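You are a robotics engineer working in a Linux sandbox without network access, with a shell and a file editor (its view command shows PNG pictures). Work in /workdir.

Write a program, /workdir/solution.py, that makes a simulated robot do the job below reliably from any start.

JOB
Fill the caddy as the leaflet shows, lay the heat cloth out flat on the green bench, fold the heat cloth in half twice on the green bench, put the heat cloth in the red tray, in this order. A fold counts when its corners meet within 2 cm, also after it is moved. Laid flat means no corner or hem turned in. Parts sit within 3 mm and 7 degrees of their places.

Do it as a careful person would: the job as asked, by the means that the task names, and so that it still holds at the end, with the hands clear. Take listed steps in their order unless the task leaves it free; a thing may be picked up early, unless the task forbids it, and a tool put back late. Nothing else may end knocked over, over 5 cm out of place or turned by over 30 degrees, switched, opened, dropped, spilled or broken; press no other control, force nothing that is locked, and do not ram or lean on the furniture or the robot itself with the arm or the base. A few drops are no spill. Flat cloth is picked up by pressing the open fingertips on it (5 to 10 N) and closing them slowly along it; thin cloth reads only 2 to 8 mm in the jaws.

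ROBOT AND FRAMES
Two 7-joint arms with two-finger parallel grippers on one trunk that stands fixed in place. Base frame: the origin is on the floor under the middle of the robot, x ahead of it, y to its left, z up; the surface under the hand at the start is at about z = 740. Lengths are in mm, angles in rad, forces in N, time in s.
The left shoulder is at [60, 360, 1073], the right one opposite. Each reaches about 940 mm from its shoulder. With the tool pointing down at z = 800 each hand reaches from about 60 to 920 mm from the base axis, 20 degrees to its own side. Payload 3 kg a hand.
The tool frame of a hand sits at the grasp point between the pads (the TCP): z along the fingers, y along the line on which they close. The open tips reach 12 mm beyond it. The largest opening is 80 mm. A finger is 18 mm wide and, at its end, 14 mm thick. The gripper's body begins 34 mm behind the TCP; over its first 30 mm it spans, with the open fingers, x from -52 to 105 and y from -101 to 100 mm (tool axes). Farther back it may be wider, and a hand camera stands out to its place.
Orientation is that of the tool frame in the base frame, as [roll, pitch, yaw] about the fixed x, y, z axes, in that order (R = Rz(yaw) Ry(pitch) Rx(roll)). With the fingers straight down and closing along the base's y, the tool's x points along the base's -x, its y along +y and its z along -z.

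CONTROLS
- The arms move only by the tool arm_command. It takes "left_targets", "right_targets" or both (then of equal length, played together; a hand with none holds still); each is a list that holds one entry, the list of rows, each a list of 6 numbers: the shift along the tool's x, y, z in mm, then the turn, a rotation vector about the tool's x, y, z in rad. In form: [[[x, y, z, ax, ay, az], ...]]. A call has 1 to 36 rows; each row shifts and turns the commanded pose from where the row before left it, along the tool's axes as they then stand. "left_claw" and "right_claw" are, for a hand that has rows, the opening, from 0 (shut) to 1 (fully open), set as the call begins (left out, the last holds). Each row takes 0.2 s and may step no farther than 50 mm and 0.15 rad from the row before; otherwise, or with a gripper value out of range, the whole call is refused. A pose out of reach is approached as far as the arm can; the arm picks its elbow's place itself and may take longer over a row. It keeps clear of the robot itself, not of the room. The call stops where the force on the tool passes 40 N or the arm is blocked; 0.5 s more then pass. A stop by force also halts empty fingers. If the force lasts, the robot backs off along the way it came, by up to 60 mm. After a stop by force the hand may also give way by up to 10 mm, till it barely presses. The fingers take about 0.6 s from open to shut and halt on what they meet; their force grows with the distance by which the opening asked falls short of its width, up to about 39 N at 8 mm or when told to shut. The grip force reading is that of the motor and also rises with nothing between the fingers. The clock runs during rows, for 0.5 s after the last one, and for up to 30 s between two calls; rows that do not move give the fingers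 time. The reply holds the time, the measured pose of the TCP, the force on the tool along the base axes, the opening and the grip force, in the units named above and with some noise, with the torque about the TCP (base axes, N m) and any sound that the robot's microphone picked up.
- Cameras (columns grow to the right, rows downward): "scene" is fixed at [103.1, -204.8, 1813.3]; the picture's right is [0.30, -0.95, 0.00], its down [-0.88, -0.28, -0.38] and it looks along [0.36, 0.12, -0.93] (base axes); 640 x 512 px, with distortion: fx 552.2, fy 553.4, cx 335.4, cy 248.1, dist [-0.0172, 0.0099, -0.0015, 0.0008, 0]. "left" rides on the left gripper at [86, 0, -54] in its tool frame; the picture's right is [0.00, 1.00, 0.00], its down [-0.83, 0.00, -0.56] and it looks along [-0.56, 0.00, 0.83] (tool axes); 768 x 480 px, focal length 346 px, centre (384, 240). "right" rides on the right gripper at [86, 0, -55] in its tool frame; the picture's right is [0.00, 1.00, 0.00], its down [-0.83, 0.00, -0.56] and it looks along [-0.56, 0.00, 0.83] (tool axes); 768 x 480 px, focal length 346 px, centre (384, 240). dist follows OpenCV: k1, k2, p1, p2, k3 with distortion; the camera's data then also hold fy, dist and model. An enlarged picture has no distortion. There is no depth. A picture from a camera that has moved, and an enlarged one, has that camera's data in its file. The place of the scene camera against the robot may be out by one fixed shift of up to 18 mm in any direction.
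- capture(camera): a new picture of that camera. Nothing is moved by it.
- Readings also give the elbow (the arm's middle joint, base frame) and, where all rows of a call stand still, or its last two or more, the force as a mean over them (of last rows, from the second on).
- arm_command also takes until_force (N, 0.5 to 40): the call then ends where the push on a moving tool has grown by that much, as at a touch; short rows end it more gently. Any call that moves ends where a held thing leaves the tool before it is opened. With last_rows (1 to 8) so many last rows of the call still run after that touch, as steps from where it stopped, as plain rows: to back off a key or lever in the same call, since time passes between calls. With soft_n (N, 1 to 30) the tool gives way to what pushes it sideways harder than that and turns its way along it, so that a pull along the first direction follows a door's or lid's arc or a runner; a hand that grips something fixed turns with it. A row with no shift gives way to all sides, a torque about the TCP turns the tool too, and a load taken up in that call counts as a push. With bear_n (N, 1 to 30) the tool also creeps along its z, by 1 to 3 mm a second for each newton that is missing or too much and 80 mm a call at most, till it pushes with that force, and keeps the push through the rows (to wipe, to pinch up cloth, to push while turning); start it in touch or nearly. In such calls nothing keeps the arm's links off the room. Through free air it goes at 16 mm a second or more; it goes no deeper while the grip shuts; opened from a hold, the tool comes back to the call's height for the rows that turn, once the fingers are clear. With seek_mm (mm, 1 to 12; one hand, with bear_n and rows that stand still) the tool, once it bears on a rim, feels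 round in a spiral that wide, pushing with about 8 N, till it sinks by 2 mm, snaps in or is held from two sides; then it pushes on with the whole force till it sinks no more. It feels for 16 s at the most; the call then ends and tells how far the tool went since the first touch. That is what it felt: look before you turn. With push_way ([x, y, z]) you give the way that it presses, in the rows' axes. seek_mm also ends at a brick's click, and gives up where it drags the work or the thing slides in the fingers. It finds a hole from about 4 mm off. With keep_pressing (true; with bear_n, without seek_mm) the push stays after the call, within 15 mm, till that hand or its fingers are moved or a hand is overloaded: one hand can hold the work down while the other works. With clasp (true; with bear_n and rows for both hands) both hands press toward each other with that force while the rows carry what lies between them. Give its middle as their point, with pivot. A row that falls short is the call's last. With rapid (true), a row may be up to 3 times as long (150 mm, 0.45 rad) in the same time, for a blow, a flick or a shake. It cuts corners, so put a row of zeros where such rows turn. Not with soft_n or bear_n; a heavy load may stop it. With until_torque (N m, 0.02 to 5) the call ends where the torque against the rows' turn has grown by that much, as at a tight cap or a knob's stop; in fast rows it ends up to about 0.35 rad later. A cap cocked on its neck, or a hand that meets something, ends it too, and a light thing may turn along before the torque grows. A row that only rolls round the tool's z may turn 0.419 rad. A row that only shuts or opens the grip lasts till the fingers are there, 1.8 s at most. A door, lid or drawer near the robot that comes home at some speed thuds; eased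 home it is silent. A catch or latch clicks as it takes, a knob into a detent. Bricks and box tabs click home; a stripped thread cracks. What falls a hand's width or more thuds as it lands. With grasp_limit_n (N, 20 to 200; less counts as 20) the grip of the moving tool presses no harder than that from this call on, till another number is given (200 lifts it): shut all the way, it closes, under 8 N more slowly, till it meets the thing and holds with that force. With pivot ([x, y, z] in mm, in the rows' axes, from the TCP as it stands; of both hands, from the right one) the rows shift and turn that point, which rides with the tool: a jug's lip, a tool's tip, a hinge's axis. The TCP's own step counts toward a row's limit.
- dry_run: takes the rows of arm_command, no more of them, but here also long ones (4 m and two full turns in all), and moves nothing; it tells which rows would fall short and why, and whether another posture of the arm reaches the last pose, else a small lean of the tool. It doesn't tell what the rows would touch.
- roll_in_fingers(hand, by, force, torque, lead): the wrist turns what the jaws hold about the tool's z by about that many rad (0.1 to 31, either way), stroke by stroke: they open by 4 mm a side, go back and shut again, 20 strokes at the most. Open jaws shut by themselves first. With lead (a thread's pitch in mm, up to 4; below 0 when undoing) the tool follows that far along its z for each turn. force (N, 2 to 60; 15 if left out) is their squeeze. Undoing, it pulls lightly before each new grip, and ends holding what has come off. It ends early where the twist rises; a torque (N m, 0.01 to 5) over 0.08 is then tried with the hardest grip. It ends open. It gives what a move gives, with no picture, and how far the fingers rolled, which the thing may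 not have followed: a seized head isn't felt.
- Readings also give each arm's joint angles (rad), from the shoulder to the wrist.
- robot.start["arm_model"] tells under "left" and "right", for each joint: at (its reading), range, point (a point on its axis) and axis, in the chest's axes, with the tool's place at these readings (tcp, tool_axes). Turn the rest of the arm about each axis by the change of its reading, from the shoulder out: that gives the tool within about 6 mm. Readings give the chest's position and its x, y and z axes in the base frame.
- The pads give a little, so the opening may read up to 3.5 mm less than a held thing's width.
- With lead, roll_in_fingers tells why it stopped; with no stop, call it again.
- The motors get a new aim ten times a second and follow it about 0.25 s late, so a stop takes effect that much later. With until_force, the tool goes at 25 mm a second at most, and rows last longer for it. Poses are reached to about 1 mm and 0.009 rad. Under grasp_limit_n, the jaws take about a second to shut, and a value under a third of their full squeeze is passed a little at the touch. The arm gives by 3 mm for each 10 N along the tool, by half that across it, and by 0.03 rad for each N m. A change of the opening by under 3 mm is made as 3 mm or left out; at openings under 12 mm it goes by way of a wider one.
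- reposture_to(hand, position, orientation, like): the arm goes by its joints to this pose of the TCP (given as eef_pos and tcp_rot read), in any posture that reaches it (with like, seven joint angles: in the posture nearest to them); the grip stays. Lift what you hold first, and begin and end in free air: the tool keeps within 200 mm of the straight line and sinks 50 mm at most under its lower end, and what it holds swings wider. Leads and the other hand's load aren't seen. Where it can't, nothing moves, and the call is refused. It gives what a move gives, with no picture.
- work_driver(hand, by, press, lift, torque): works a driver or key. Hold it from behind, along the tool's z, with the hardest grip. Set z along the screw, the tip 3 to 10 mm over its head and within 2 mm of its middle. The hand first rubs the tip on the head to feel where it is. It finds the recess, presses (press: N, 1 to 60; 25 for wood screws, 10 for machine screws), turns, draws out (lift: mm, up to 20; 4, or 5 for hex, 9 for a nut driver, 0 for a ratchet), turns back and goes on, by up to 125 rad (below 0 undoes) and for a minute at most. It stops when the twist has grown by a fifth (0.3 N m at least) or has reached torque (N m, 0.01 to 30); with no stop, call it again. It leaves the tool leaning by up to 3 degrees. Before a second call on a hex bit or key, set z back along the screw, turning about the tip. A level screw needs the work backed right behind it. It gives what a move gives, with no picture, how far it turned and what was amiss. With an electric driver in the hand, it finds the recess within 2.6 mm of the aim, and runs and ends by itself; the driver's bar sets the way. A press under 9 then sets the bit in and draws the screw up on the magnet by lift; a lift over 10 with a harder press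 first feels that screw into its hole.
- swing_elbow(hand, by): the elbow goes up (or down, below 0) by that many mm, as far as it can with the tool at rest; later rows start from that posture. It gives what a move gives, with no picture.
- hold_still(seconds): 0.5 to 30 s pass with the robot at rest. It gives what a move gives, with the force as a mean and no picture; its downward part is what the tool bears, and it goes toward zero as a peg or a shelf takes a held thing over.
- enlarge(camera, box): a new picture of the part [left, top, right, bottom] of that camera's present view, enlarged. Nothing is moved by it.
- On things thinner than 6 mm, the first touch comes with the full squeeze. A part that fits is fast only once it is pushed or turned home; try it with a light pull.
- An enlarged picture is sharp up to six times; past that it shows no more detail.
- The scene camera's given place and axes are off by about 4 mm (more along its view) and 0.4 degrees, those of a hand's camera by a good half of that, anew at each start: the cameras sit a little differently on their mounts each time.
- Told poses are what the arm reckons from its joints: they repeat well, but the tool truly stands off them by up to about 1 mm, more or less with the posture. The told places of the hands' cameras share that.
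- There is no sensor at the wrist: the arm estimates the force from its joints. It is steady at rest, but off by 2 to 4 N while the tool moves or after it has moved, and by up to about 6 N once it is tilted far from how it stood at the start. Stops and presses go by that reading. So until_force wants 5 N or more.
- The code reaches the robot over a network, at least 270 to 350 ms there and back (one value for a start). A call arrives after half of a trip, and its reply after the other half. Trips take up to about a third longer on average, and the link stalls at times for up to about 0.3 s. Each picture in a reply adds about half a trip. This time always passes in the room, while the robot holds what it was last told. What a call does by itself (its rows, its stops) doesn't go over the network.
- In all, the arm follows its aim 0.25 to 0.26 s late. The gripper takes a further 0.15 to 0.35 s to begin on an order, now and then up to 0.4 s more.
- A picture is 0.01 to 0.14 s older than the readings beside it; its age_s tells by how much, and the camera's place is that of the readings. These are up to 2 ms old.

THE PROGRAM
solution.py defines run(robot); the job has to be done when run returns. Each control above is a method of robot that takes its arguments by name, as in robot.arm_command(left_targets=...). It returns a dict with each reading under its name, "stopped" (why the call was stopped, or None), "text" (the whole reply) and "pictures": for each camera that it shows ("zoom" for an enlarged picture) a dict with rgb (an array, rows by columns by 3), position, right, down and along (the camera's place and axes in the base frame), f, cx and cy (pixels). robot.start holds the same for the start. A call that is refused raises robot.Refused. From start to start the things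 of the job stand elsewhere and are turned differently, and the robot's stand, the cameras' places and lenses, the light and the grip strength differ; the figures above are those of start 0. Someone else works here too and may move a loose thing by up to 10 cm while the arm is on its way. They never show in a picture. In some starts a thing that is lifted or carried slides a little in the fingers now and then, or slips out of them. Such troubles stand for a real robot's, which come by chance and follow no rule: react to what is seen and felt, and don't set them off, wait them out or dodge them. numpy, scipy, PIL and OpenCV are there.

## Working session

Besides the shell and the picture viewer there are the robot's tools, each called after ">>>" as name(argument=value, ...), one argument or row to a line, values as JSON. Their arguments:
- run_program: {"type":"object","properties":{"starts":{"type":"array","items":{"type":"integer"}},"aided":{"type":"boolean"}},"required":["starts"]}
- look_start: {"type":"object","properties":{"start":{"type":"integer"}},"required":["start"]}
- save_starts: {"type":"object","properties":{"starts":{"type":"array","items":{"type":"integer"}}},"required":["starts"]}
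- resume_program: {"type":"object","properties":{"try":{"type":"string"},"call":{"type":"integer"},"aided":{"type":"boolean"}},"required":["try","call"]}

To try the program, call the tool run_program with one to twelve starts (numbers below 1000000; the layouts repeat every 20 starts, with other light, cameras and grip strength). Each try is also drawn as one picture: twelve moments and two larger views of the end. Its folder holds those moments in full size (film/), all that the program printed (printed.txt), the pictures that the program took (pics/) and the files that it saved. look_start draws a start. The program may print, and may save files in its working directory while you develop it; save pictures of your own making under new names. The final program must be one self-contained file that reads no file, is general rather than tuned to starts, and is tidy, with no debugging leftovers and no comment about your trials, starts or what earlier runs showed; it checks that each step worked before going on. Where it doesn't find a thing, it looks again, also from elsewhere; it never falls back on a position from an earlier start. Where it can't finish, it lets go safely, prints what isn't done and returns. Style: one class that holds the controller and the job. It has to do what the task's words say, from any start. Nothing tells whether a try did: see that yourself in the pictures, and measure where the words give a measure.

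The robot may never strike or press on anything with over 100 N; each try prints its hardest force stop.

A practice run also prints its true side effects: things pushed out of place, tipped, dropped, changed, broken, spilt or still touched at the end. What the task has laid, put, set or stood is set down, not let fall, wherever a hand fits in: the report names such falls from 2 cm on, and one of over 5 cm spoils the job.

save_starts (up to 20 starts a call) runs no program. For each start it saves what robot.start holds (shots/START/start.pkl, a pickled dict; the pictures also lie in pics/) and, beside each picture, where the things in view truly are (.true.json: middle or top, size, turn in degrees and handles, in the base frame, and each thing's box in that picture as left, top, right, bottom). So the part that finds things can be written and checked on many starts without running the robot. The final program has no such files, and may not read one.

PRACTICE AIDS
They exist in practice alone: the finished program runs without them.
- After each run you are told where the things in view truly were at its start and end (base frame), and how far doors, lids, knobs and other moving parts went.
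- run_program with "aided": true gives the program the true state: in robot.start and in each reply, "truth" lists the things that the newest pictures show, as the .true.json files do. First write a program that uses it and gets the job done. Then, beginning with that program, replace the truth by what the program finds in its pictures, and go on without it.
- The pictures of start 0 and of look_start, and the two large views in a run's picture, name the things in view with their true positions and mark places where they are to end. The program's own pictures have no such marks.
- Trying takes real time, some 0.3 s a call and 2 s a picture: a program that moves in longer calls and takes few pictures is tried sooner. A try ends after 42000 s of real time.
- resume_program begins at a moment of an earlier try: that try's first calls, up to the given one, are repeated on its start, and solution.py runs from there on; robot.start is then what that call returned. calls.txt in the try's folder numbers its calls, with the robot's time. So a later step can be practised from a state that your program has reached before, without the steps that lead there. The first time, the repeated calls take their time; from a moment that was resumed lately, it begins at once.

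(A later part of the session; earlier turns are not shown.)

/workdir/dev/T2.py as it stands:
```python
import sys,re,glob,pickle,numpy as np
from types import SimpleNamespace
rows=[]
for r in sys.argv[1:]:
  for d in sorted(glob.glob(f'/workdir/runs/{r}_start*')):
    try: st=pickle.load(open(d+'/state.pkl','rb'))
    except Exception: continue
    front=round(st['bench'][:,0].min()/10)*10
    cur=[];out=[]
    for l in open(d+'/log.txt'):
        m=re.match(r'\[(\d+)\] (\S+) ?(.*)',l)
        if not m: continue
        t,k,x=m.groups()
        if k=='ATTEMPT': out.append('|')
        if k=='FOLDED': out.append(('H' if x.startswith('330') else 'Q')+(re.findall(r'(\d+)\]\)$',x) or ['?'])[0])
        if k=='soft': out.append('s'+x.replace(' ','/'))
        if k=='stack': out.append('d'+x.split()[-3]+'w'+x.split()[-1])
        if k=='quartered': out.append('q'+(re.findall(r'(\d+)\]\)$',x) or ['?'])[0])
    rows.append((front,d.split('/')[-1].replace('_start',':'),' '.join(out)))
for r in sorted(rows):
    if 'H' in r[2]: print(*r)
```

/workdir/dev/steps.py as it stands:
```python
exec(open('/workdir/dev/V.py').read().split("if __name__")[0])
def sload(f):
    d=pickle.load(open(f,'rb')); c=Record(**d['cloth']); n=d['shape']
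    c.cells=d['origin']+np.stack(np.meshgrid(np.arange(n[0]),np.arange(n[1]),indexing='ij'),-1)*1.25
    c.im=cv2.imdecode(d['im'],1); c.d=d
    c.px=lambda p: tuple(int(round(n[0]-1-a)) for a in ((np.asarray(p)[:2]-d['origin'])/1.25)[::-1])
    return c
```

>>> run_program(
  starts=[300,301,302,303,304,305,306,307,308,309,310,313],
  aided=true,
)

```text
start 300: the program ran to its end; ended at 910 s after 403 calls; force stops 1, the hardest at 52 N; side effects: none; picture: runs/152_start300/film.png
truly, at the start (base frame, mm): wooden caddy middle [434.0, 250.0, 757.0], turned 25.0 degrees; green stringer tube middle [587.0, 342.0, 797.0], turned -82.0 degrees; red stringer tube middle [608.0, 216.0, 797.0], turned -75.0 degrees; blue stringer tube middle [428.0, 53.0, 797.0], turned -102.0 degrees; black stringer tube middle [591.0, 126.0, 797.0], turned -124.0 degrees; short candle middle [283.0, 350.0, 779.0], turned -97.0 degrees; short candle middle [257.0, 141.0, 779.0], turned -62.0 degrees; candle block middle [532.0, 37.0, 765.0], turned -132.0 degrees; glue bottle middle [347.0, -111.0, 784.0], turned 85.0 degrees; heat cloth middle [491.0, -115.0, 759.0], its own corners [[451.0, -11.0, 741.0], [424.0, -156.0, 753.0], [492.0, -268.0, 753.0], [606.0, -71.0, 741.0]], 37% lying open; green bench top [570.0, -107.0, 740.0], turned 90.0 degrees; kit tray top [440.0, -485.0, 744.0], turned -90.0 degrees; leaflet middle [771.0, 85.0, 873.0], turned -80.0 degrees; red tray middle [440.0, -485.0, 755.0], turned -90.0 degrees
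truly, at the end (base frame, mm): wooden caddy middle [434.0, 251.0, 757.0], turned 23.0 degrees; green stringer tube middle [482.0, 301.0, 805.0], turned -85.0 degrees; red stringer tube middle [365.0, 252.0, 805.0], turned -77.0 degrees; blue stringer tube middle [443.0, 284.0, 805.0], turned -105.0 degrees; black stringer tube middle [404.0, 268.0, 805.0], turned -127.0 degrees; short candle middle [390.0, 201.0, 787.0], turned -129.0 degrees; short candle middle [427.0, 217.0, 787.0], turned -67.0 degrees; candle block middle [463.0, 233.0, 773.0], turned -157.0 degrees; glue bottle middle [502.0, 248.0, 792.0], turned 85.0 degrees; heat cloth middle [447.0, -493.0, 748.0], its own corners [[534.0, -424.0, 745.0], [533.0, -426.0, 752.0], [534.0, -416.0, 750.0], [537.0, -422.0, 746.0]], 26% lying open; green bench top [570.0, -107.0, 740.0], turned 90.0 degrees; kit tray top [441.0, -487.0, 744.0], turned -90.0 degrees; red tray middle [441.0, -487.0, 755.0], turned -90.0 degrees

start 301: the program ran to its end; ended at 936 s after 412 calls; force stops 1, the hardest at 53 N; side effects: none; picture: runs/152_start301/film.png
truly, at the start (base frame, mm): wooden caddy middle [622.0, 442.0, 757.0], turned 170.0 degrees; green stringer tube middle [615.0, 309.0, 797.0], turned -89.0 degrees; red stringer tube middle [674.0, 297.0, 797.0], turned -68.0 degrees; blue stringer tube middle [591.0, 164.0, 797.0], turned -65.0 degrees; black stringer tube middle [718.0, 58.0, 797.0], turned -79.0 degrees; short candle middle [504.0, 272.0, 779.0], turned -123.0 degrees; short candle middle [383.0, 342.0, 779.0], turned -121.0 degrees; candle block middle [603.0, 235.0, 765.0], turned 101.0 degrees; glue bottle middle [425.0, 175.0, 784.0], turned -49.0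 degrees; heat cloth middle [546.0, -106.0, 760.0], its own corners [[539.0, -5.0, 741.0], [491.0, -136.0, 753.0], [505.0, -260.0, 762.0], [667.0, -60.0, 741.0]], 37% lying open; green bench top [670.0, -57.0, 740.0], turned 90.0 degrees; kit tray top [540.0, -435.0, 744.0], turned -90.0 degrees; leaflet middle [867.0, 215.0, 873.0], turned -89.0 degrees; red tray middle [540.0, -435.0, 755.0], turned -90.0 degrees
truly, at the end (base frame, mm): wooden caddy middle [630.0, 441.0, 757.0], turned 168.0 degrees; green stringer tube middle [562.0, 427.0, 805.0], turned -93.0 degrees; red stringer tube middle [685.0, 400.0, 805.0], turned -69.0 degrees; blue stringer tube middle [603.0, 418.0, 805.0], turned -68.0 degrees; black stringer tube middle [644.0, 409.0, 805.0], turned -81.0 degrees; short candle middle [654.0, 465.0, 787.0], turned -102.0 degrees; short candle middle [694.0, 455.0, 787.0], turned -121.0 degrees; candle block middle [618.0, 473.0, 773.0], turned 168.0 degrees; glue bottle middle [576.0, 482.0, 792.0], turned -52.0 degrees; heat cloth middle [533.0, -428.0, 747.0], its own corners [[607.0, -342.0, 747.0], [610.0, -341.0, 749.0], [606.0, -340.0, 752.0], [606.0, -342.0, 745.0]], 26% lying open; green bench top [670.0, -57.0, 740.0], turned 90.0 degrees; kit tray top [541.0, -434.0, 744.0], turned -90.0 degrees; red tray middle [541.0, -434.0, 755.0], turned -90.0 degrees

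start 302: the program ran to its end; ended at 2100 s after 806 calls; force stops 0; side effects: none; picture: runs/152_start302/film.png
truly, at the start (base frame, mm): wooden caddy middle [596.0, 366.0, 757.0], turned 86.0 degrees; green stringer tube middle [702.0, 461.0, 797.0], turned -86.0 degrees; red stringer tube middle [698.0, 403.0, 797.0], turned -86.0 degrees; blue stringer tube middle [703.0, 346.0, 797.0], turned -56.0 degrees; black stringer tube middle [728.0, 124.0, 797.0], turned -104.0 degrees; short candle middle [531.0, 549.0, 779.0], turned -94.0 degrees; short candle middle [591.0, 498.0, 779.0], turned -55.0 degrees; candle block middle [506.0, 127.0, 765.0], turned -53.0 degrees; glue bottle middle [572.0, 576.0, 784.0], turned -100.0 degrees; heat cloth middle [589.0, 22.0, 760.0], its own corners [[553.0, 127.0, 747.0], [508.0, 3.0, 746.0], [546.0, -110.0, 741.0], [729.0, 63.0, 741.0]], 34% lying open; green bench top [720.0, 43.0, 740.0], turned 90.0 degrees; kit tray top [590.0, -335.0, 744.0], turned -90.0 degrees; red tray middle [590.0, -335.0, 755.0], turned -90.0 degrees
truly, at the end (base frame, mm): wooden caddy middle [597.0, 364.0, 757.0], turned 86.0 degrees; green stringer tube middle [574.0, 428.0, 805.0], turned -85.0 degrees; red stringer tube middle [565.0, 303.0, 805.0], turned -76.0 degrees; blue stringer tube middle [570.0, 387.0, 805.0], turned -54.0 degrees; black stringer tube middle [567.0, 345.0, 805.0], turned -103.0 degrees; short candle middle [620.0, 302.0, 787.0], turned -92.0 degrees; short candle middle [623.0, 343.0, 787.0], turned -138.0 degrees; candle block middle [626.0, 380.0, 773.0], turned -93.0 degrees; glue bottle middle [629.0, 421.0, 792.0], turned -99.0 degrees; heat cloth middle [585.0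, -337.0, 748.0], its own corners [[663.0, -257.0, 761.0], [665.0, -258.0, 748.0], [657.0, -249.0, 749.0], [654.0, -248.0, 745.0]], 26% lying open; green bench top [720.0, 43.0, 740.0], turned 90.0 degrees; kit tray top [590.0, -335.0, 744.0], turned -90.0 degrees; red tray middle [590.0, -335.0, 755.0], turned -90.0 degrees

start 303: the program ran to its end; ended at 1110 s after 463 calls; force stops 0; side effects: none; picture: runs/152_start303/film.png
truly, at the start (base frame, mm): wooden caddy middle [455.0, 296.0, 757.0], turned -107.0 degrees; green stringer tube middle [437.0, 440.0, 797.0], turned -109.0 degrees; red stringer tube middle [579.0, 364.0, 797.0], turned -104.0 degrees; blue stringer tube middle [564.0, 216.0, 797.0], turned -107.0 degrees; black stringer tube middle [669.0, 171.0, 797.0], turned -62.0 degrees; short candle middle [345.0, 414.0, 779.0], turned -54.0 degrees; short candle middle [427.0, 501.0, 779.0], turned -60.0 degrees; candle block middle [261.0, 315.0, 765.0], turned -32.0 degrees; glue bottle middle [310.0, 158.0, 784.0], turned 168.0 degrees; heat cloth middle [496.0, 13.0, 762.0], its own corners [[455.0, 98.0, 749.0], [431.0, -33.0, 743.0], [518.0, -133.0, 741.0], [519.0, 81.0, 741.0]], 29% lying open; green bench top [570.0, 43.0, 740.0], turned 90.0 degrees; kit tray top [440.0, -335.0, 744.0], turned -90.0 degrees; leaflet middle [714.0, 423.0, 873.0], turned -91.0 degrees; red tray middle [440.0, -335.0, 755.0], turned -90.0 degrees
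truly, at the end (base frame, mm): wooden caddy middle [458.0, 295.0, 757.0], turned -108.0 degrees; green stringer tube middle [466.0, 226.0, 805.0], turned -113.0 degrees; red stringer tube middle [505.0, 346.0, 805.0], turned -96.0 degrees; blue stringer tube middle [479.0, 266.0, 805.0], turned -110.0 degrees; black stringer tube middle [492.0, 306.0, 805.0], turned -66.0 degrees; short candle middle [451.0, 361.0, 787.0], turned 25.0 degrees; short candle middle [438.0, 322.0, 787.0], turned -91.0 degrees; candle block middle [425.0, 287.0, 773.0], turned -108.0 degrees; glue bottle middle [413.0, 246.0, 792.0], turned 150.0 degrees; heat cloth middle [442.0, -347.0, 748.0], its own corners [[539.0, -293.0, 745.0], [525.0, -281.0, 754.0], [521.0, -269.0, 745.0], [534.0, -275.0, 745.0]], 27% lying open; green bench top [570.0, 43.0, 740.0], turned 90.0 degrees; kit tray top [441.0, -338.0, 744.0], turned -90.0 degrees; red tray middle [441.0, -338.0, 755.0], turned -90.0 degrees; leaflet middle [714.0, 423.0, 873.0], turned -91.0 degrees

start 304: the program ran to its end; ended at 626 s after 287 calls; force stops 0; side effects: none; picture: runs/152_start304/film.png
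truly, at the start (base frame, mm): wooden caddy middle [451.0, 182.0, 757.0], turned 85.0 degrees; green stringer tube middle [710.0, 236.0, 797.0], turned -69.0 degrees; red stringer tube middle [616.0, 190.0, 797.0], turned -118.0 degrees; blue stringer tube middle [639.0, 237.0, 797.0], turned -107.0 degrees; black stringer tube middle [556.0, 89.0, 797.0], turned -58.0 degrees; short candle middle [382.0, 335.0, 779.0], turned -106.0 degrees; short candle middle [522.0, 311.0, 779.0], turned -74.0 degrees; candle block middle [358.0, 236.0, 765.0], turned 84.0 degrees; glue bottle middle [470.0, 465.0, 784.0], turned 47.0 degrees; heat cloth middle [550.0, -50.0, 760.0], its own corners [[518.0, 44.0, 748.0], [477.0, -81.0, 742.0], [569.0, -206.0, 741.0], [650.0, 25.0, 741.0]], 32% lying open; green bench top [670.0, -57.0, 740.0], turned 90.0 degrees; kit tray top [540.0, -435.0, 744.0], turned -90.0 degrees; leaflet middle [847.0, 226.0, 873.0], turned -92.0 degrees; red tray middle [540.0, -435.0, 755.0], turned -90.0 degrees
truly, at the end (base frame, mm): wooden caddy middle [451.0, 182.0, 757.0], turned 85.0 degrees; green stringer tube middle [428.0, 248.0, 805.0], turned -69.0 degrees; red stringer tube middle [418.0, 122.0, 805.0], turned -118.0 degrees; blue stringer tube middle [425.0, 205.0, 805.0], turned -107.0 degrees; black stringer tube middle [422.0, 163.0, 805.0], turned -58.0 degrees; short candle middle [478.0, 159.0, 787.0], turned -140.0 degrees; short candle middle [473.0, 121.0, 787.0], turned -73.0 degrees; candle block middle [329.0, 288.0, 753.0], turned 18.0 degrees; glue bottle middle [470.0, 465.0, 784.0], turned 47.0 degrees; heat cloth middle [552.0, -46.0, 759.0], its own corners [[516.0, 45.0, 748.0], [477.0, -81.0, 742.0], [573.0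, -205.0, 741.0], [646.0, 43.0, 741.0]], 33% lying open; green bench top [670.0, -57.0, 740.0], turned 90.0 degrees; kit tray top [540.0, -435.0, 744.0], turned -90.0 degrees; red tray middle [540.0, -435.0, 755.0], turned -90.0 degrees

start 305: the program ran to its end; ended at 2043 s after 804 calls; force stops 2, the hardest at 66 N; side effects: none; picture: runs/152_start305/film.png
truly, at the start (base frame, mm): wooden caddy middle [531.0, 165.0, 757.0], turned 81.0 degrees; green stringer tube middle [609.0, 420.0, 797.0], turned -71.0 degrees; red stringer tube middle [620.0, 305.0, 797.0], turned -116.0 degrees; blue stringer tube middle [691.0, 158.0, 797.0], turned -70.0 degrees; black stringer tube middle [665.0, 112.0, 797.0], turned -74.0 degrees; short candle middle [464.0, 464.0, 779.0], turned -91.0 degrees; short candle middle [431.0, 255.0, 779.0], turned -122.0 degrees; candle block middle [650.0, 478.0, 765.0], turned 20.0 degrees; glue bottle middle [556.0, 418.0, 784.0], turned -143.0 degrees; heat cloth middle [563.0, -28.0, 759.0], its own corners [[559.0, 71.0, 750.0], [470.0, -29.0, 741.0], [527.0, -171.0, 741.0], [660.0, -26.0, 741.0]], 38% lying open; green bench top [670.0, -7.0, 740.0], turned 90.0 degrees; kit tray top [540.0, -385.0, 744.0], turned -90.0 degrees; red tray middle [540.0, -385.0, 755.0], turned -90.0 degrees; leaflet middle [833.0, 195.0, 873.0], turned -88.0 degrees
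truly, at the end (base frame, mm): wooden caddy middle [531.0, 163.0, 757.0], turned 80.0 degrees; green stringer tube middle [513.0, 230.0, 805.0], turned -71.0 degrees; red stringer tube middle [492.0, 106.0, 805.0], turned -115.0 degrees; blue stringer tube middle [507.0, 188.0, 805.0], turned -71.0 degrees; black stringer tube middle [500.0, 147.0, 805.0], turned -74.0 degrees; short candle middle [548.0, 100.0, 787.0], turned -91.0 degrees; short candle middle [555.0, 139.0, 787.0], turned -119.0 degrees; candle block middle [562.0, 177.0, 773.0], turned -9.0 degrees; glue bottle middle [568.0, 217.0, 792.0], turned -142.0 degrees; heat cloth middle [538.0, -120.0, 742.0], its own corners [[422.0, -302.0, 745.0], [352.0, 12.0, 741.0], [655.0, 45.0, 748.0], [693.0, -236.0, 750.0]], 92% lying open; green bench top [670.0, -7.0, 740.0], turned 90.0 degrees; kit tray top [540.0, -385.0, 744.0], turned -90.0 degrees; red tray middle [540.0, -385.0, 755.0], turned -90.0 degrees

start 306: the program ran to its end; ended at 1286 s after 526 calls; force stops 0; side effects: none; picture: runs/152_start306/film.png
truly, at the start (base frame, mm): wooden caddy middle [446.0, 227.0, 757.0], turned -84.0 degrees; green stringer tube middle [590.0, 392.0, 797.0], turned -123.0 degrees; red stringer tube middle [572.0, 202.0, 797.0], turned -84.0 degrees; blue stringer tube middle [609.0, 295.0, 797.0], turned -84.0 degrees; black stringer tube middle [630.0, 222.0, 797.0], turned -128.0 degrees; short candle middle [399.0, 441.0, 779.0], turned -66.0 degrees; short candle middle [312.0, 361.0, 779.0], turned -79.0 degrees; candle block middle [590.0, 520.0, 765.0], turned -145.0 degrees; glue bottle middle [324.0, 151.0, 784.0], turned 113.0 degrees; heat cloth middle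 [581.0, -35.0, 758.0], its own corners [[565.0, 28.0, 741.0], [535.0, -104.0, 752.0], [598.0, -187.0, 741.0], [690.0, 71.0, 741.0]], 37% lying open; green bench top [620.0, -7.0, 740.0], turned 90.0 degrees; kit tray top [490.0, -385.0, 744.0], turned -90.0 degrees; leaflet middle [806.0, 271.0, 873.0], turned -97.0 degrees; red tray middle [490.0, -385.0, 755.0], turned -90.0 degrees
truly, at the end (base frame, mm): wooden caddy middle [446.0, 230.0, 757.0], turned -85.0 degrees; green stringer tube middle [480.0, 170.0, 805.0], turned -122.0 degrees; red stringer tube middle [469.0, 295.0, 805.0], turned -84.0 degrees; blue stringer tube middle [476.0, 211.0, 805.0], turned -85.0 degrees; black stringer tube middle [472.0, 253.0, 805.0], turned -129.0 degrees; short candle middle [417.0, 246.0, 787.0], turned -123.0 degrees; short candle middle [413.0, 287.0, 787.0], turned 142.0 degrees; candle block middle [420.0, 209.0, 773.0], turned -174.0 degrees; glue bottle middle [424.0, 168.0, 792.0], turned 113.0 degrees; heat cloth middle [486.0, -381.0, 748.0], its own corners [[560.0, -297.0, 749.0], [557.0, -294.0, 745.0], [560.0, -298.0, 746.0], [563.0, -298.0, 747.0]], 26% lying open; green bench top [620.0, -7.0, 740.0], turned 90.0 degrees; kit tray top [493.0, -385.0, 744.0], turned -90.0 degrees; red tray middle [493.0, -385.0, 755.0], turned -90.0 degrees

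start 307: the program ran to its end; ended at 2141 s after 851 calls; force stops 0; side effects: none; picture: runs/152_start307/film.png
truly, at the start (base frame, mm): wooden caddy middle [425.0, 160.0, 757.0], turned -64.0 degrees; green stringer tube middle [485.0, 374.0, 797.0], turned -62.0 degrees; red stringer tube middle [593.0, 285.0, 797.0], turned -114.0 degrees; blue stringer tube middle [574.0, 229.0, 797.0], turned -60.0 degrees; black stringer tube middle [553.0, 113.0, 797.0], turned -92.0 degrees; short candle middle [424.0, 359.0, 779.0], turned -79.0 degrees; short candle middle [279.0, 314.0, 779.0], turned -125.0 degrees; candle block middle [618.0, 75.0, 765.0], turned 82.0 degrees; glue bottle middle [507.0, 304.0, 784.0], turned 15.0 degrees; heat cloth middle [498.0, -114.0, 763.0], its own corners [[503.0, -33.0, 741.0], [423.0, -134.0, 741.0], [492.0, -257.0, 741.0], [569.0, -38.0, 741.0]], 26% lying open; green bench top [570.0, -57.0, 740.0], turned 90.0 degrees; red tray middle [440.0, -435.0, 755.0], turned -90.0 degrees; leaflet middle [774.0, 292.0, 873.0], turned -85.0 degrees
truly, at the end (base frame, mm): wooden caddy middle [423.0, 162.0, 757.0], turned -65.0 degrees; green stringer tube middle [475.0, 117.0, 805.0], turned -62.0 degrees; red stringer tube middle [422.0, 231.0, 805.0], turned -113.0 degrees; blue stringer tube middle [457.0, 155.0, 805.0], turned -60.0 degrees; black stringer tube middle [440.0, 194.0, 805.0], turned -92.0 degrees; short candle middle [390.0, 167.0, 787.0], turned -120.0 degrees; short candle middle [372.0, 204.0, 787.0], turned 140.0 degrees; candle block middle [406.0, 133.0, 773.0], turned 116.0 degrees; glue bottle middle [424.0, 96.0, 792.0], turned 15.0 degrees; heat cloth middle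 [441.0, -440.0, 748.0], its own corners [[522.0, -367.0, 748.0], [518.0, -369.0, 764.0], [516.0, -358.0, 753.0], [523.0, -363.0, 753.0]], 25% lying open; green bench top [570.0, -57.0, 740.0], turned 90.0 degrees; kit tray top [438.0, -433.0, 744.0], turned -89.0 degrees; red tray middle [438.0, -433.0, 755.0], turned -89.0 degrees; leaflet middle [774.0, 292.0, 873.0], turned -85.0 degrees

start 308: the program ran to its end; ended at 2038 s after 792 calls; force stops 0; side effects: none; picture: runs/152_start308/film.png
truly, at the start (base frame, mm): wooden caddy middle [492.0, 326.0, 757.0], turned -89.0 degrees; green stringer tube middle [668.0, 486.0, 797.0], turned -87.0 degrees; red stringer tube middle [721.0, 427.0, 797.0], turned -87.0 degrees; blue stringer tube middle [665.0, 398.0, 797.0], turned -61.0 degrees; black stringer tube middle [650.0, 316.0, 797.0], turned -108.0 degrees; short candle middle [441.0, 580.0, 779.0], turned -115.0 degrees; short candle middle [352.0, 464.0, 779.0], turned -64.0 degrees; candle block middle [693.0, 231.0, 765.0], turned -144.0 degrees; glue bottle middle [551.0, 538.0, 784.0], turned -169.0 degrees; heat cloth middle [561.0, 25.0, 758.0], its own corners [[534.0, 115.0, 741.0], [492.0, -28.0, 741.0], [585.0, -119.0, 741.0], [669.0, 106.0, 741.0]], 33% lying open; green bench top [670.0, 93.0, 740.0], turned 90.0 degrees; kit tray top [540.0, -285.0, 744.0], turned -90.0 degrees; red tray middle [540.0, -285.0, 755.0], turned -90.0 degrees; leaflet middle [862.0, 405.0, 873.0], turned -86.0 degrees
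truly, at the end (base frame, mm): wooden caddy middle [491.0, 326.0, 757.0], turned -90.0 degrees; green stringer tube middle [520.0, 263.0, 805.0], turned -87.0 degrees; red stringer tube middle [520.0, 389.0, 805.0], turned -79.0 degrees; blue stringer tube middle [520.0, 305.0, 805.0], turned -62.0 degrees; black stringer tube middle [519.0, 347.0, 805.0], turned -107.0 degrees; short candle middle [463.0, 386.0, 787.0], turned -112.0 degrees; short candle middle [464.0, 345.0, 787.0], turned -154.0 degrees; candle block middle [464.0, 308.0, 773.0], turned -180.0 degrees; glue bottle middle [463.0, 267.0, 792.0], turned -169.0 degrees; heat cloth middle [556.0, -14.0, 742.0], its own corners [[721.0, 152.0, 748.0], [720.0, -177.0, 751.0], [398.0, -177.0, 745.0], [390.0, 141.0, 750.0]], 96% lying open; green bench top [670.0, 93.0, 740.0], turned 90.0 degrees; kit tray top [540.0, -285.0, 744.0], turned -90.0 degrees; red tray middle [540.0, -285.0, 755.0], turned -90.0 degrees

start 309: the program ran to its end; ended at 2090 s after 801 calls; force stops 0; side effects: none; picture: runs/152_start309/film.png
truly, at the start (base frame, mm): wooden caddy middle [580.0, 441.0, 757.0], turned 126.0 degrees; green stringer tube middle [741.0, 433.0, 797.0], turned -65.0 degrees; red stringer tube middle [730.0, 391.0, 797.0], turned -91.0 degrees; blue stringer tube middle [643.0, 192.0, 797.0], turned -107.0 degrees; black stringer tube middle [755.0, 119.0, 797.0], turned -72.0 degrees; short candle middle [447.0, 496.0, 779.0], turned -93.0 degrees; short candle middle [440.0, 378.0, 779.0], turned -80.0 degrees; candle block middle [577.0, 227.0, 765.0], turned -7.0 degrees; glue bottle middle [508.0, 84.0, 784.0], turned -35.0 degrees; heat cloth middle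 [610.0, 59.0, 759.0], its own corners [[569.0, 108.0, 741.0], [542.0, 26.0, 744.0], [646.0, -66.0, 741.0], [699.0, 174.0, 741.0]], 32% lying open; green bench top [720.0, 43.0, 740.0], turned 90.0 degrees; kit tray top [590.0, -335.0, 744.0], turned -90.0 degrees; red tray middle [590.0, -335.0, 755.0], turned -90.0 degrees
truly, at the end (base frame, mm): wooden caddy middle [582.0, 439.0, 757.0], turned 125.0 degrees; green stringer tube middle [523.0, 474.0, 805.0], turned -64.0 degrees; red stringer tube middle [594.0, 372.0, 805.0], turned -92.0 degrees; blue stringer tube middle [547.0, 440.0, 805.0], turned -108.0 degrees; black stringer tube middle [572.0, 406.0, 805.0], turned -72.0 degrees; short candle middle [638.0, 406.0, 787.0], turned -77.0 degrees; glue bottle middle [571.0, 504.0, 792.0], turned 0.0 degrees; heat cloth middle [567.0, -7.0, 742.0], its own corners [[738.0, 144.0, 752.0], [721.0, -180.0, 754.0], [404.0, -165.0, 748.0], [413.0, 156.0, 759.0]], 95% lying open; green bench top [720.0, 43.0, 740.0], turned 90.0 degrees; kit tray top [592.0, -338.0, 744.0], turned -90.0 degrees; red tray middle [592.0, -338.0, 755.0], turned -90.0 degrees

start 310: the program ran to its end; ended at 2072 s after 796 calls; force stops 0; side effects: none; picture: runs/152_start310/film.png
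truly, at the start (base frame, mm): wooden caddy middle [469.0, 394.0, 757.0], turned 88.0 degrees; green stringer tube middle [564.0, 405.0, 797.0], turned -91.0 degrees; red stringer tube middle [567.0, 348.0, 797.0], turned -87.0 degrees; blue stringer tube middle [515.0, 185.0, 797.0], turned -56.0 degrees; black stringer tube middle [507.0, 238.0, 797.0], turned -64.0 degrees; short candle middle [290.0, 385.0, 779.0], turned -112.0 degrees; short candle middle [366.0, 433.0, 779.0], turned -116.0 degrees; candle block middle [412.0, 204.0, 765.0], turned -146.0 degrees; glue bottle middle [269.0, 275.0, 784.0], turned 101.0 degrees; heat cloth middle [508.0, -64.0, 759.0], its own corners [[496.0, -3.0, 741.0], [446.0, -122.0, 747.0], [509.0, -206.0, 741.0], [565.0, 8.0, 741.0]], 30% lying open; green bench top [570.0, -7.0, 740.0], turned 90.0 degrees; kit tray top [440.0, -385.0, 744.0], turned -90.0 degrees; leaflet middle [709.0, 362.0, 873.0], turned -87.0 degrees; red tray middle [440.0, -385.0, 755.0], turned -90.0 degrees
truly, at the end (base frame, mm): wooden caddy middle [470.0, 391.0, 757.0], turned 87.0 degrees; green stringer tube middle [446.0, 455.0, 805.0], turned -95.0 degrees; red stringer tube middle [438.0, 330.0, 805.0], turned -89.0 degrees; blue stringer tube middle [443.0, 413.0, 805.0], turned -60.0 degrees; black stringer tube middle [441.0, 372.0, 805.0], turned -68.0 degrees; short candle middle [495.0, 330.0, 787.0], turned -114.0 degrees; short candle middle [496.0, 371.0, 787.0], turned -117.0 degrees; candle block middle [499.0, 408.0, 773.0], turned 177.0 degrees; glue bottle middle [502.0, 449.0, 792.0], turned 143.0 degrees; heat cloth middle [581.0, -79.0, 742.0], its own corners [[405.0, -233.0, 750.0], [437.0, 91.0, 760.0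], [752.0, 68.0, 750.0], [734.0, -255.0, 748.0]], 98% lying open; green bench top [570.0, -7.0, 740.0], turned 90.0 degrees; kit tray top [440.0, -384.0, 744.0], turned -90.0 degrees; red tray middle [440.0, -384.0, 755.0], turned -90.0 degrees; leaflet middle [671.0, 352.0, 873.0], turned -97.0 degrees

start 313: the program ran to its end; ended at 1862 s after 740 calls; force stops 1, the hardest at 54 N; side effects: none; picture: runs/152_start313/film.png
truly, at the start (base frame, mm): wooden caddy middle [434.0, 157.0, 757.0], turned -64.0 degrees; green stringer tube middle [513.0, 323.0, 797.0], turned -61.0 degrees; red stringer tube middle [577.0, 330.0, 797.0], turned -77.0 degrees; blue stringer tube middle [555.0, 254.0, 797.0], turned -76.0 degrees; black stringer tube middle [595.0, 169.0, 797.0], turned -117.0 degrees; short candle middle [292.0, 378.0, 779.0], turned -63.0 degrees; short candle middle [433.0, 374.0, 779.0], turned -110.0 degrees; candle block middle [311.0, 76.0, 765.0], turned -175.0 degrees; glue bottle middle [300.0, 159.0, 784.0], turned -57.0 degrees; heat cloth middle [472.0, -73.0, 758.0], its own corners [[408.0, 42.0, 742.0], [391.0, -91.0, 744.0], [483.0, -220.0, 741.0], [561.0, 18.0, 741.0]], 36% lying open; green bench top [570.0, -57.0, 740.0], turned 90.0 degrees; kit tray top [440.0, -435.0, 744.0], turned -90.0 degrees; leaflet middle [757.0, 215.0, 873.0], turned -94.0 degrees; red tray middle [440.0, -435.0, 755.0], turned -90.0 degrees
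truly, at the end (base frame, mm): wooden caddy middle [430.0, 159.0, 757.0], turned -65.0 degrees; green stringer tube middle [482.0, 114.0, 805.0], turned -61.0 degrees; red stringer tube middle [429.0, 228.0, 805.0], turned -78.0 degrees; blue stringer tube middle [464.0, 152.0, 805.0], turned -76.0 degrees; black stringer tube middle [446.0, 190.0, 805.0], turned -118.0 degrees; short candle middle [379.0, 201.0, 787.0], turned -162.0 degrees; short candle middle [396.0, 164.0, 787.0], turned -108.0 degrees; candle block middle [412.0, 130.0, 773.0], turned 115.0 degrees; glue bottle middle [429.0, 93.0, 792.0], turned -57.0 degrees; heat cloth middle [446.0, -439.0, 748.0], its own corners [[533.0, -370.0, 759.0], [541.0, -376.0, 745.0], [532.0, -366.0, 748.0], [530.0, -366.0, 755.0]], 27% lying open; green bench top [570.0, -57.0, 740.0], turned 90.0 degrees; kit tray top [441.0, -434.0, 744.0], turned -90.0 degrees; red tray middle [441.0, -434.0, 755.0], turned -90.0 degrees; leaflet middle [757.0, 215.0, 873.0], turned -94.0 degrees
```

```bash
cd /workdir; dev/S2.sh 152; python dev/T2.py 152; awk 'NR%12==0{print $1,$13,$14,$15,$NF}' /tmp/vm.log | tail -22
```

```text
300 C291 |366: .4 hch hcc H+6 Q+12 r Q+12 Q+10 DONE881
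301 C295 |371: .4 hch hcc r H+6 Q+8 r Q+9 Q+7 DONE930
302 !slip C331 |412: hhc .4 .4 hhh hcc r r r r r r r r hcc r r r r hcc hcc r r !stop r r H+13 !slip Q+22 r Q+21 Q+20 DONE2095
303 !slip C385 |463: .3 hch .8 hcc r r H+9 !slip Q+23 r Q+24 Q+31 DONE1079
304 !slip UNF the block part could not be put in the caddy
305 C265 |340: .4 hch hcc r r r r r r r r r !52N r hhc r .8 r .8 hhc .9 r .9 hch .8 r .8 .8 r .8 r .8 hch .8 r .9 .9 hch hcc !slip r r r r UNF dev time limit
306 C285 |361: .4 hch r r r r r r hcc r r H+8 !slip !slip Q+5 Q+7 DONE1281
307 C273 |349: hcc hcc r r r r hcc r hcc r r r r H+13 hcc |1402: hch .4 hch !slip .6 hcc !slip r r H+13 !slip Q+19 r Q+19 Q+17 DONE2109
308 !slip C356 |430: .3 hcc hcc r r hcc r r hcc r !stop r r r r r r r r hcc r r r r r H-21 hhc !slip |1837: hcc r r UNF dev time limit
309 C286 |363: .3 hcc !slip r r r r r hcc r hcc r r r r H+13 !slip Q-24 hh |1356: hcc !slip .4 hch .4 .4 .4 hcc r r r hcc r r r r UNF dev time limit
310 C282 |360: .3 hch .9 hcc r r r hcc r r r r H+8 !slip !slip .2 Q-18 .2 hc |1243: .4 hch .6 .6 hch r r r r r hch r r r r !stop r r UNF dev time limit
313 C288 |362: .4 hcc r r r r hcc r r r r r r r hcc r r r r r r H+13 !slip Q+16 r Q+17 Q+18 DONE1833
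220 152:300 | H6 s4.8/11.6 s4.9/7.0 d12w5.4 q12 Q12 Q12 Q10
220 152:303 | H9 s5.1/5.8 d23w4.3 q23 Q23 Q24 Q31
220 152:307 | H13 | H13 s5.7/4.4 d19w5.0 q19 Q19 Q19 Q17
220 152:310 | H8 s5.9/6.7 d18w5.6 q18 Q18 |
220 152:313 | H13 s5.2/4.3 d16w4.4 q16 Q16 Q17 Q18
270 152:306 | H8 s5.6/4.8 d6w4.5 q5 Q5 Q7
320 152:301 | H6 s5.3/6.6 d8w4.6 q8 Q8 Q9 Q7
320 152:308 | H21 |
370 152:309 | H13 s5.7/4.0 d25w4.9 q24 Q24 |
380 152:302 | H13 s5.0/5.0 d22w4.5 q22 Q22 Q21 Q20
1 0 0 99 21:21:36
procs    -----timestamp-----
0 0 0 99 21:28:56
r us sy id UTC
0 2 1 95 21:36:16
1 48 1 47 21:39:36
0 1 0 98 21:43:36
0 0 1 98 21:46:56
0 0 0 98 21:50:56
0 17 1 81 21:54:16
1 37 3 58 21:58:16
1 36 3 58 22:01:36
0 24 3 70 22:05:36
0 16 2 81 22:08:56
0 2 1 97 22:12:56
1 14 3 78 22:16:16
0 22 2 74 22:20:16
1 8 2 83 22:23:36
0 20 2 70 22:27:36
0 11 2 80 22:30:56
0 1 2 95 22:34:56
0 0 0 99 22:38:16
```

```bash
cd /workdir; cat dev/G.py; cut -c1-260 runs/152_start304/log.txt | tail -50
```

```text
# G.py W C run:start:a-b ... -> cropped montage of steps
import sys; exec(open('/workdir/dev/steps.py').read())
W,C=int(sys.argv[1]),int(sys.argv[2]); ims=[]
for a in sys.argv[3:]:
    r,s,n=a.split(':'); d=sorted(glob.glob(f'/workdir/runs/{r}_start{s}'))[-1]
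    ns=[k for p in n.split(',') for k in (range(int(p.split('-')[0]),int(p.split('-')[1])+1) if '-' in p else [int(p)])]
    for k in ns:
        f=f'{d}/steps/{k:02d}.png'
        if not os.path.exists(f): ims.append(np.zeros((W,W,3))); continue
        im=cv2.imread(f)[...,::-1]; c=sload(f[:-3]+'pkl'); m=(c.outline.min(0)+c.outline.max(0))/2; x,y=c.px(m); h=int(os.environ.get('H',170))
        top=im[:26,:].copy(); im=np.pad(im,((200,200),(200,200),(0,0)))[y+200-h:y+200+h,x+200-h:x+200+h].copy()
        msk=(top.min(-1)>245)[:,:2*h]; im[:26][:,:msk.shape[1]][msk]=255
        cv2.putText(im,s,(4,2*h-6),0,0.7,(255,255,0),2); ims.append(im)
sheet(ims,C,W)
[80] fit black [556.55  87.17   0.  ] 0.76
[88] caddy [-0.1   0.06  0.13] 0.95
[95] depth 747.7 [-0.3  0.2 -1.1] 22.0
[104] fit blue [640.22 235.42  -0.  ] 0.81
[112] caddy [ 0.32 -0.24  0.07] 0.95
[120] depth 747.8 [-0.6  0.2 -1.4] 22.0
[129] fit green [711.54 234.34   0.  ] 1.0
[138] caddy [ 0.39  0.29 -0.11] 0.86
[145] depth 748.0 [ 2.4  0.8 -1. ] 21.8
[158] fit candle [523.7  309.79  -0.  ] 0.94
[167] caddy [-0.21 -0.15 -0.05] 0.72
[174] depth 747.6 [ 0.9  0.3 -1.2] 17.5
[186] fit candle [383.25 334.61  -0.  ] 0.9
[194] caddy [-0.75 -0.23 -0.16] 0.73
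[201] depth 747.9 [ 0.6  1.9 -1.1] 17.3
[214] fit block [359.19 235.65  83.42] 0.98
[222] move (['heard: thud', 'stopped in row 9 (left hand): the held thing left the tool; the commanded pose is now the measured one'], [('left', ([420., 215., 936.,  -6.,   0.,   0.]), ([477., 198., 937.,  -5.,   0.,  -0.]))])
[255] lying block [ 973.13 -147.55   42.  ] 0.1
[261] lying block [784.5  415.31 119.23] 0.11
[267] lying block [1000.43 -216.9    42.  ] 0.1
[299] lying block [778.47  37.03  78.3 ] 0.11
[303] lying block [655.02 -16.85 109.44] 0.51
[303] righting namespace(pick=([650.89,  -5.16, 757.  , -70.56, -27.  ,   0.  ]), opening=41.6, foot=([663.27, -40.24, 752.8 ]), upright=True, turn=-180, cost=(-16.796901741369364), pitch=63)
[320] reset_posture 
[324] lying block [754.91  42.29  87.81] 0.19
[330] lying block [793.63 412.79 113.33] 0.11
[364] lying block [ 760.61 -125.58  138.  ] 0.1
[370] lying block [787.52 412.46 109.28] 0.11
[376] lying block [803.02  31.8   78.29] 0.13
[408] lying block [ 973.8  -148.56   42.  ] 0.1
[414] lying block [778.34 410.81 117.14] 0.1
[419] lying block [ 998.93 -218.12   42.  ] 0.1
[450] lying block [ 772.11 -140.73  118.99] 0.1
[455] lying block [659.64 -24.68 111.19] 0.51
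[455] righting namespace(pick=([657.85, -20.06, 755.  , -68.81,   0.  ,   0.  ]), opening=41.6, foot=([657.85, -20.06, 740.  ]), upright=False, turn=-180, cost=(-8.003305803523887), pitch=0)
[473] reset_posture 
[477] lying block [765.22  38.6   22.67] 0.16
[483] lying block [789.53 406.66 118.8 ] 0.1
[516] lying block [ 763.7  -123.89  138.1 ] 0.1
[523] lying block [787.42 412.88 108.78] 0.11
[529] lying block [797.25  14.14  10.15] 0.14
[562] lying block [ 974.06 -147.97   42.  ] 0.1
[568] lying block [782.21 412.87 100.04] 0.11
[574] lying block [ 998.79 -215.92   42.  ] 0.1
[606] lying block [ 973.96 -144.     42.  ] 0.1
[610] lying block [656.9  -29.82 116.58] 0.45
[614] lying block [754.8   42.37  87.94] 0.17
[620] lying block [795.67 411.19 112.99] 0.1
[626] UNFINISHED the block part could not be put in the caddy
[626] end
```

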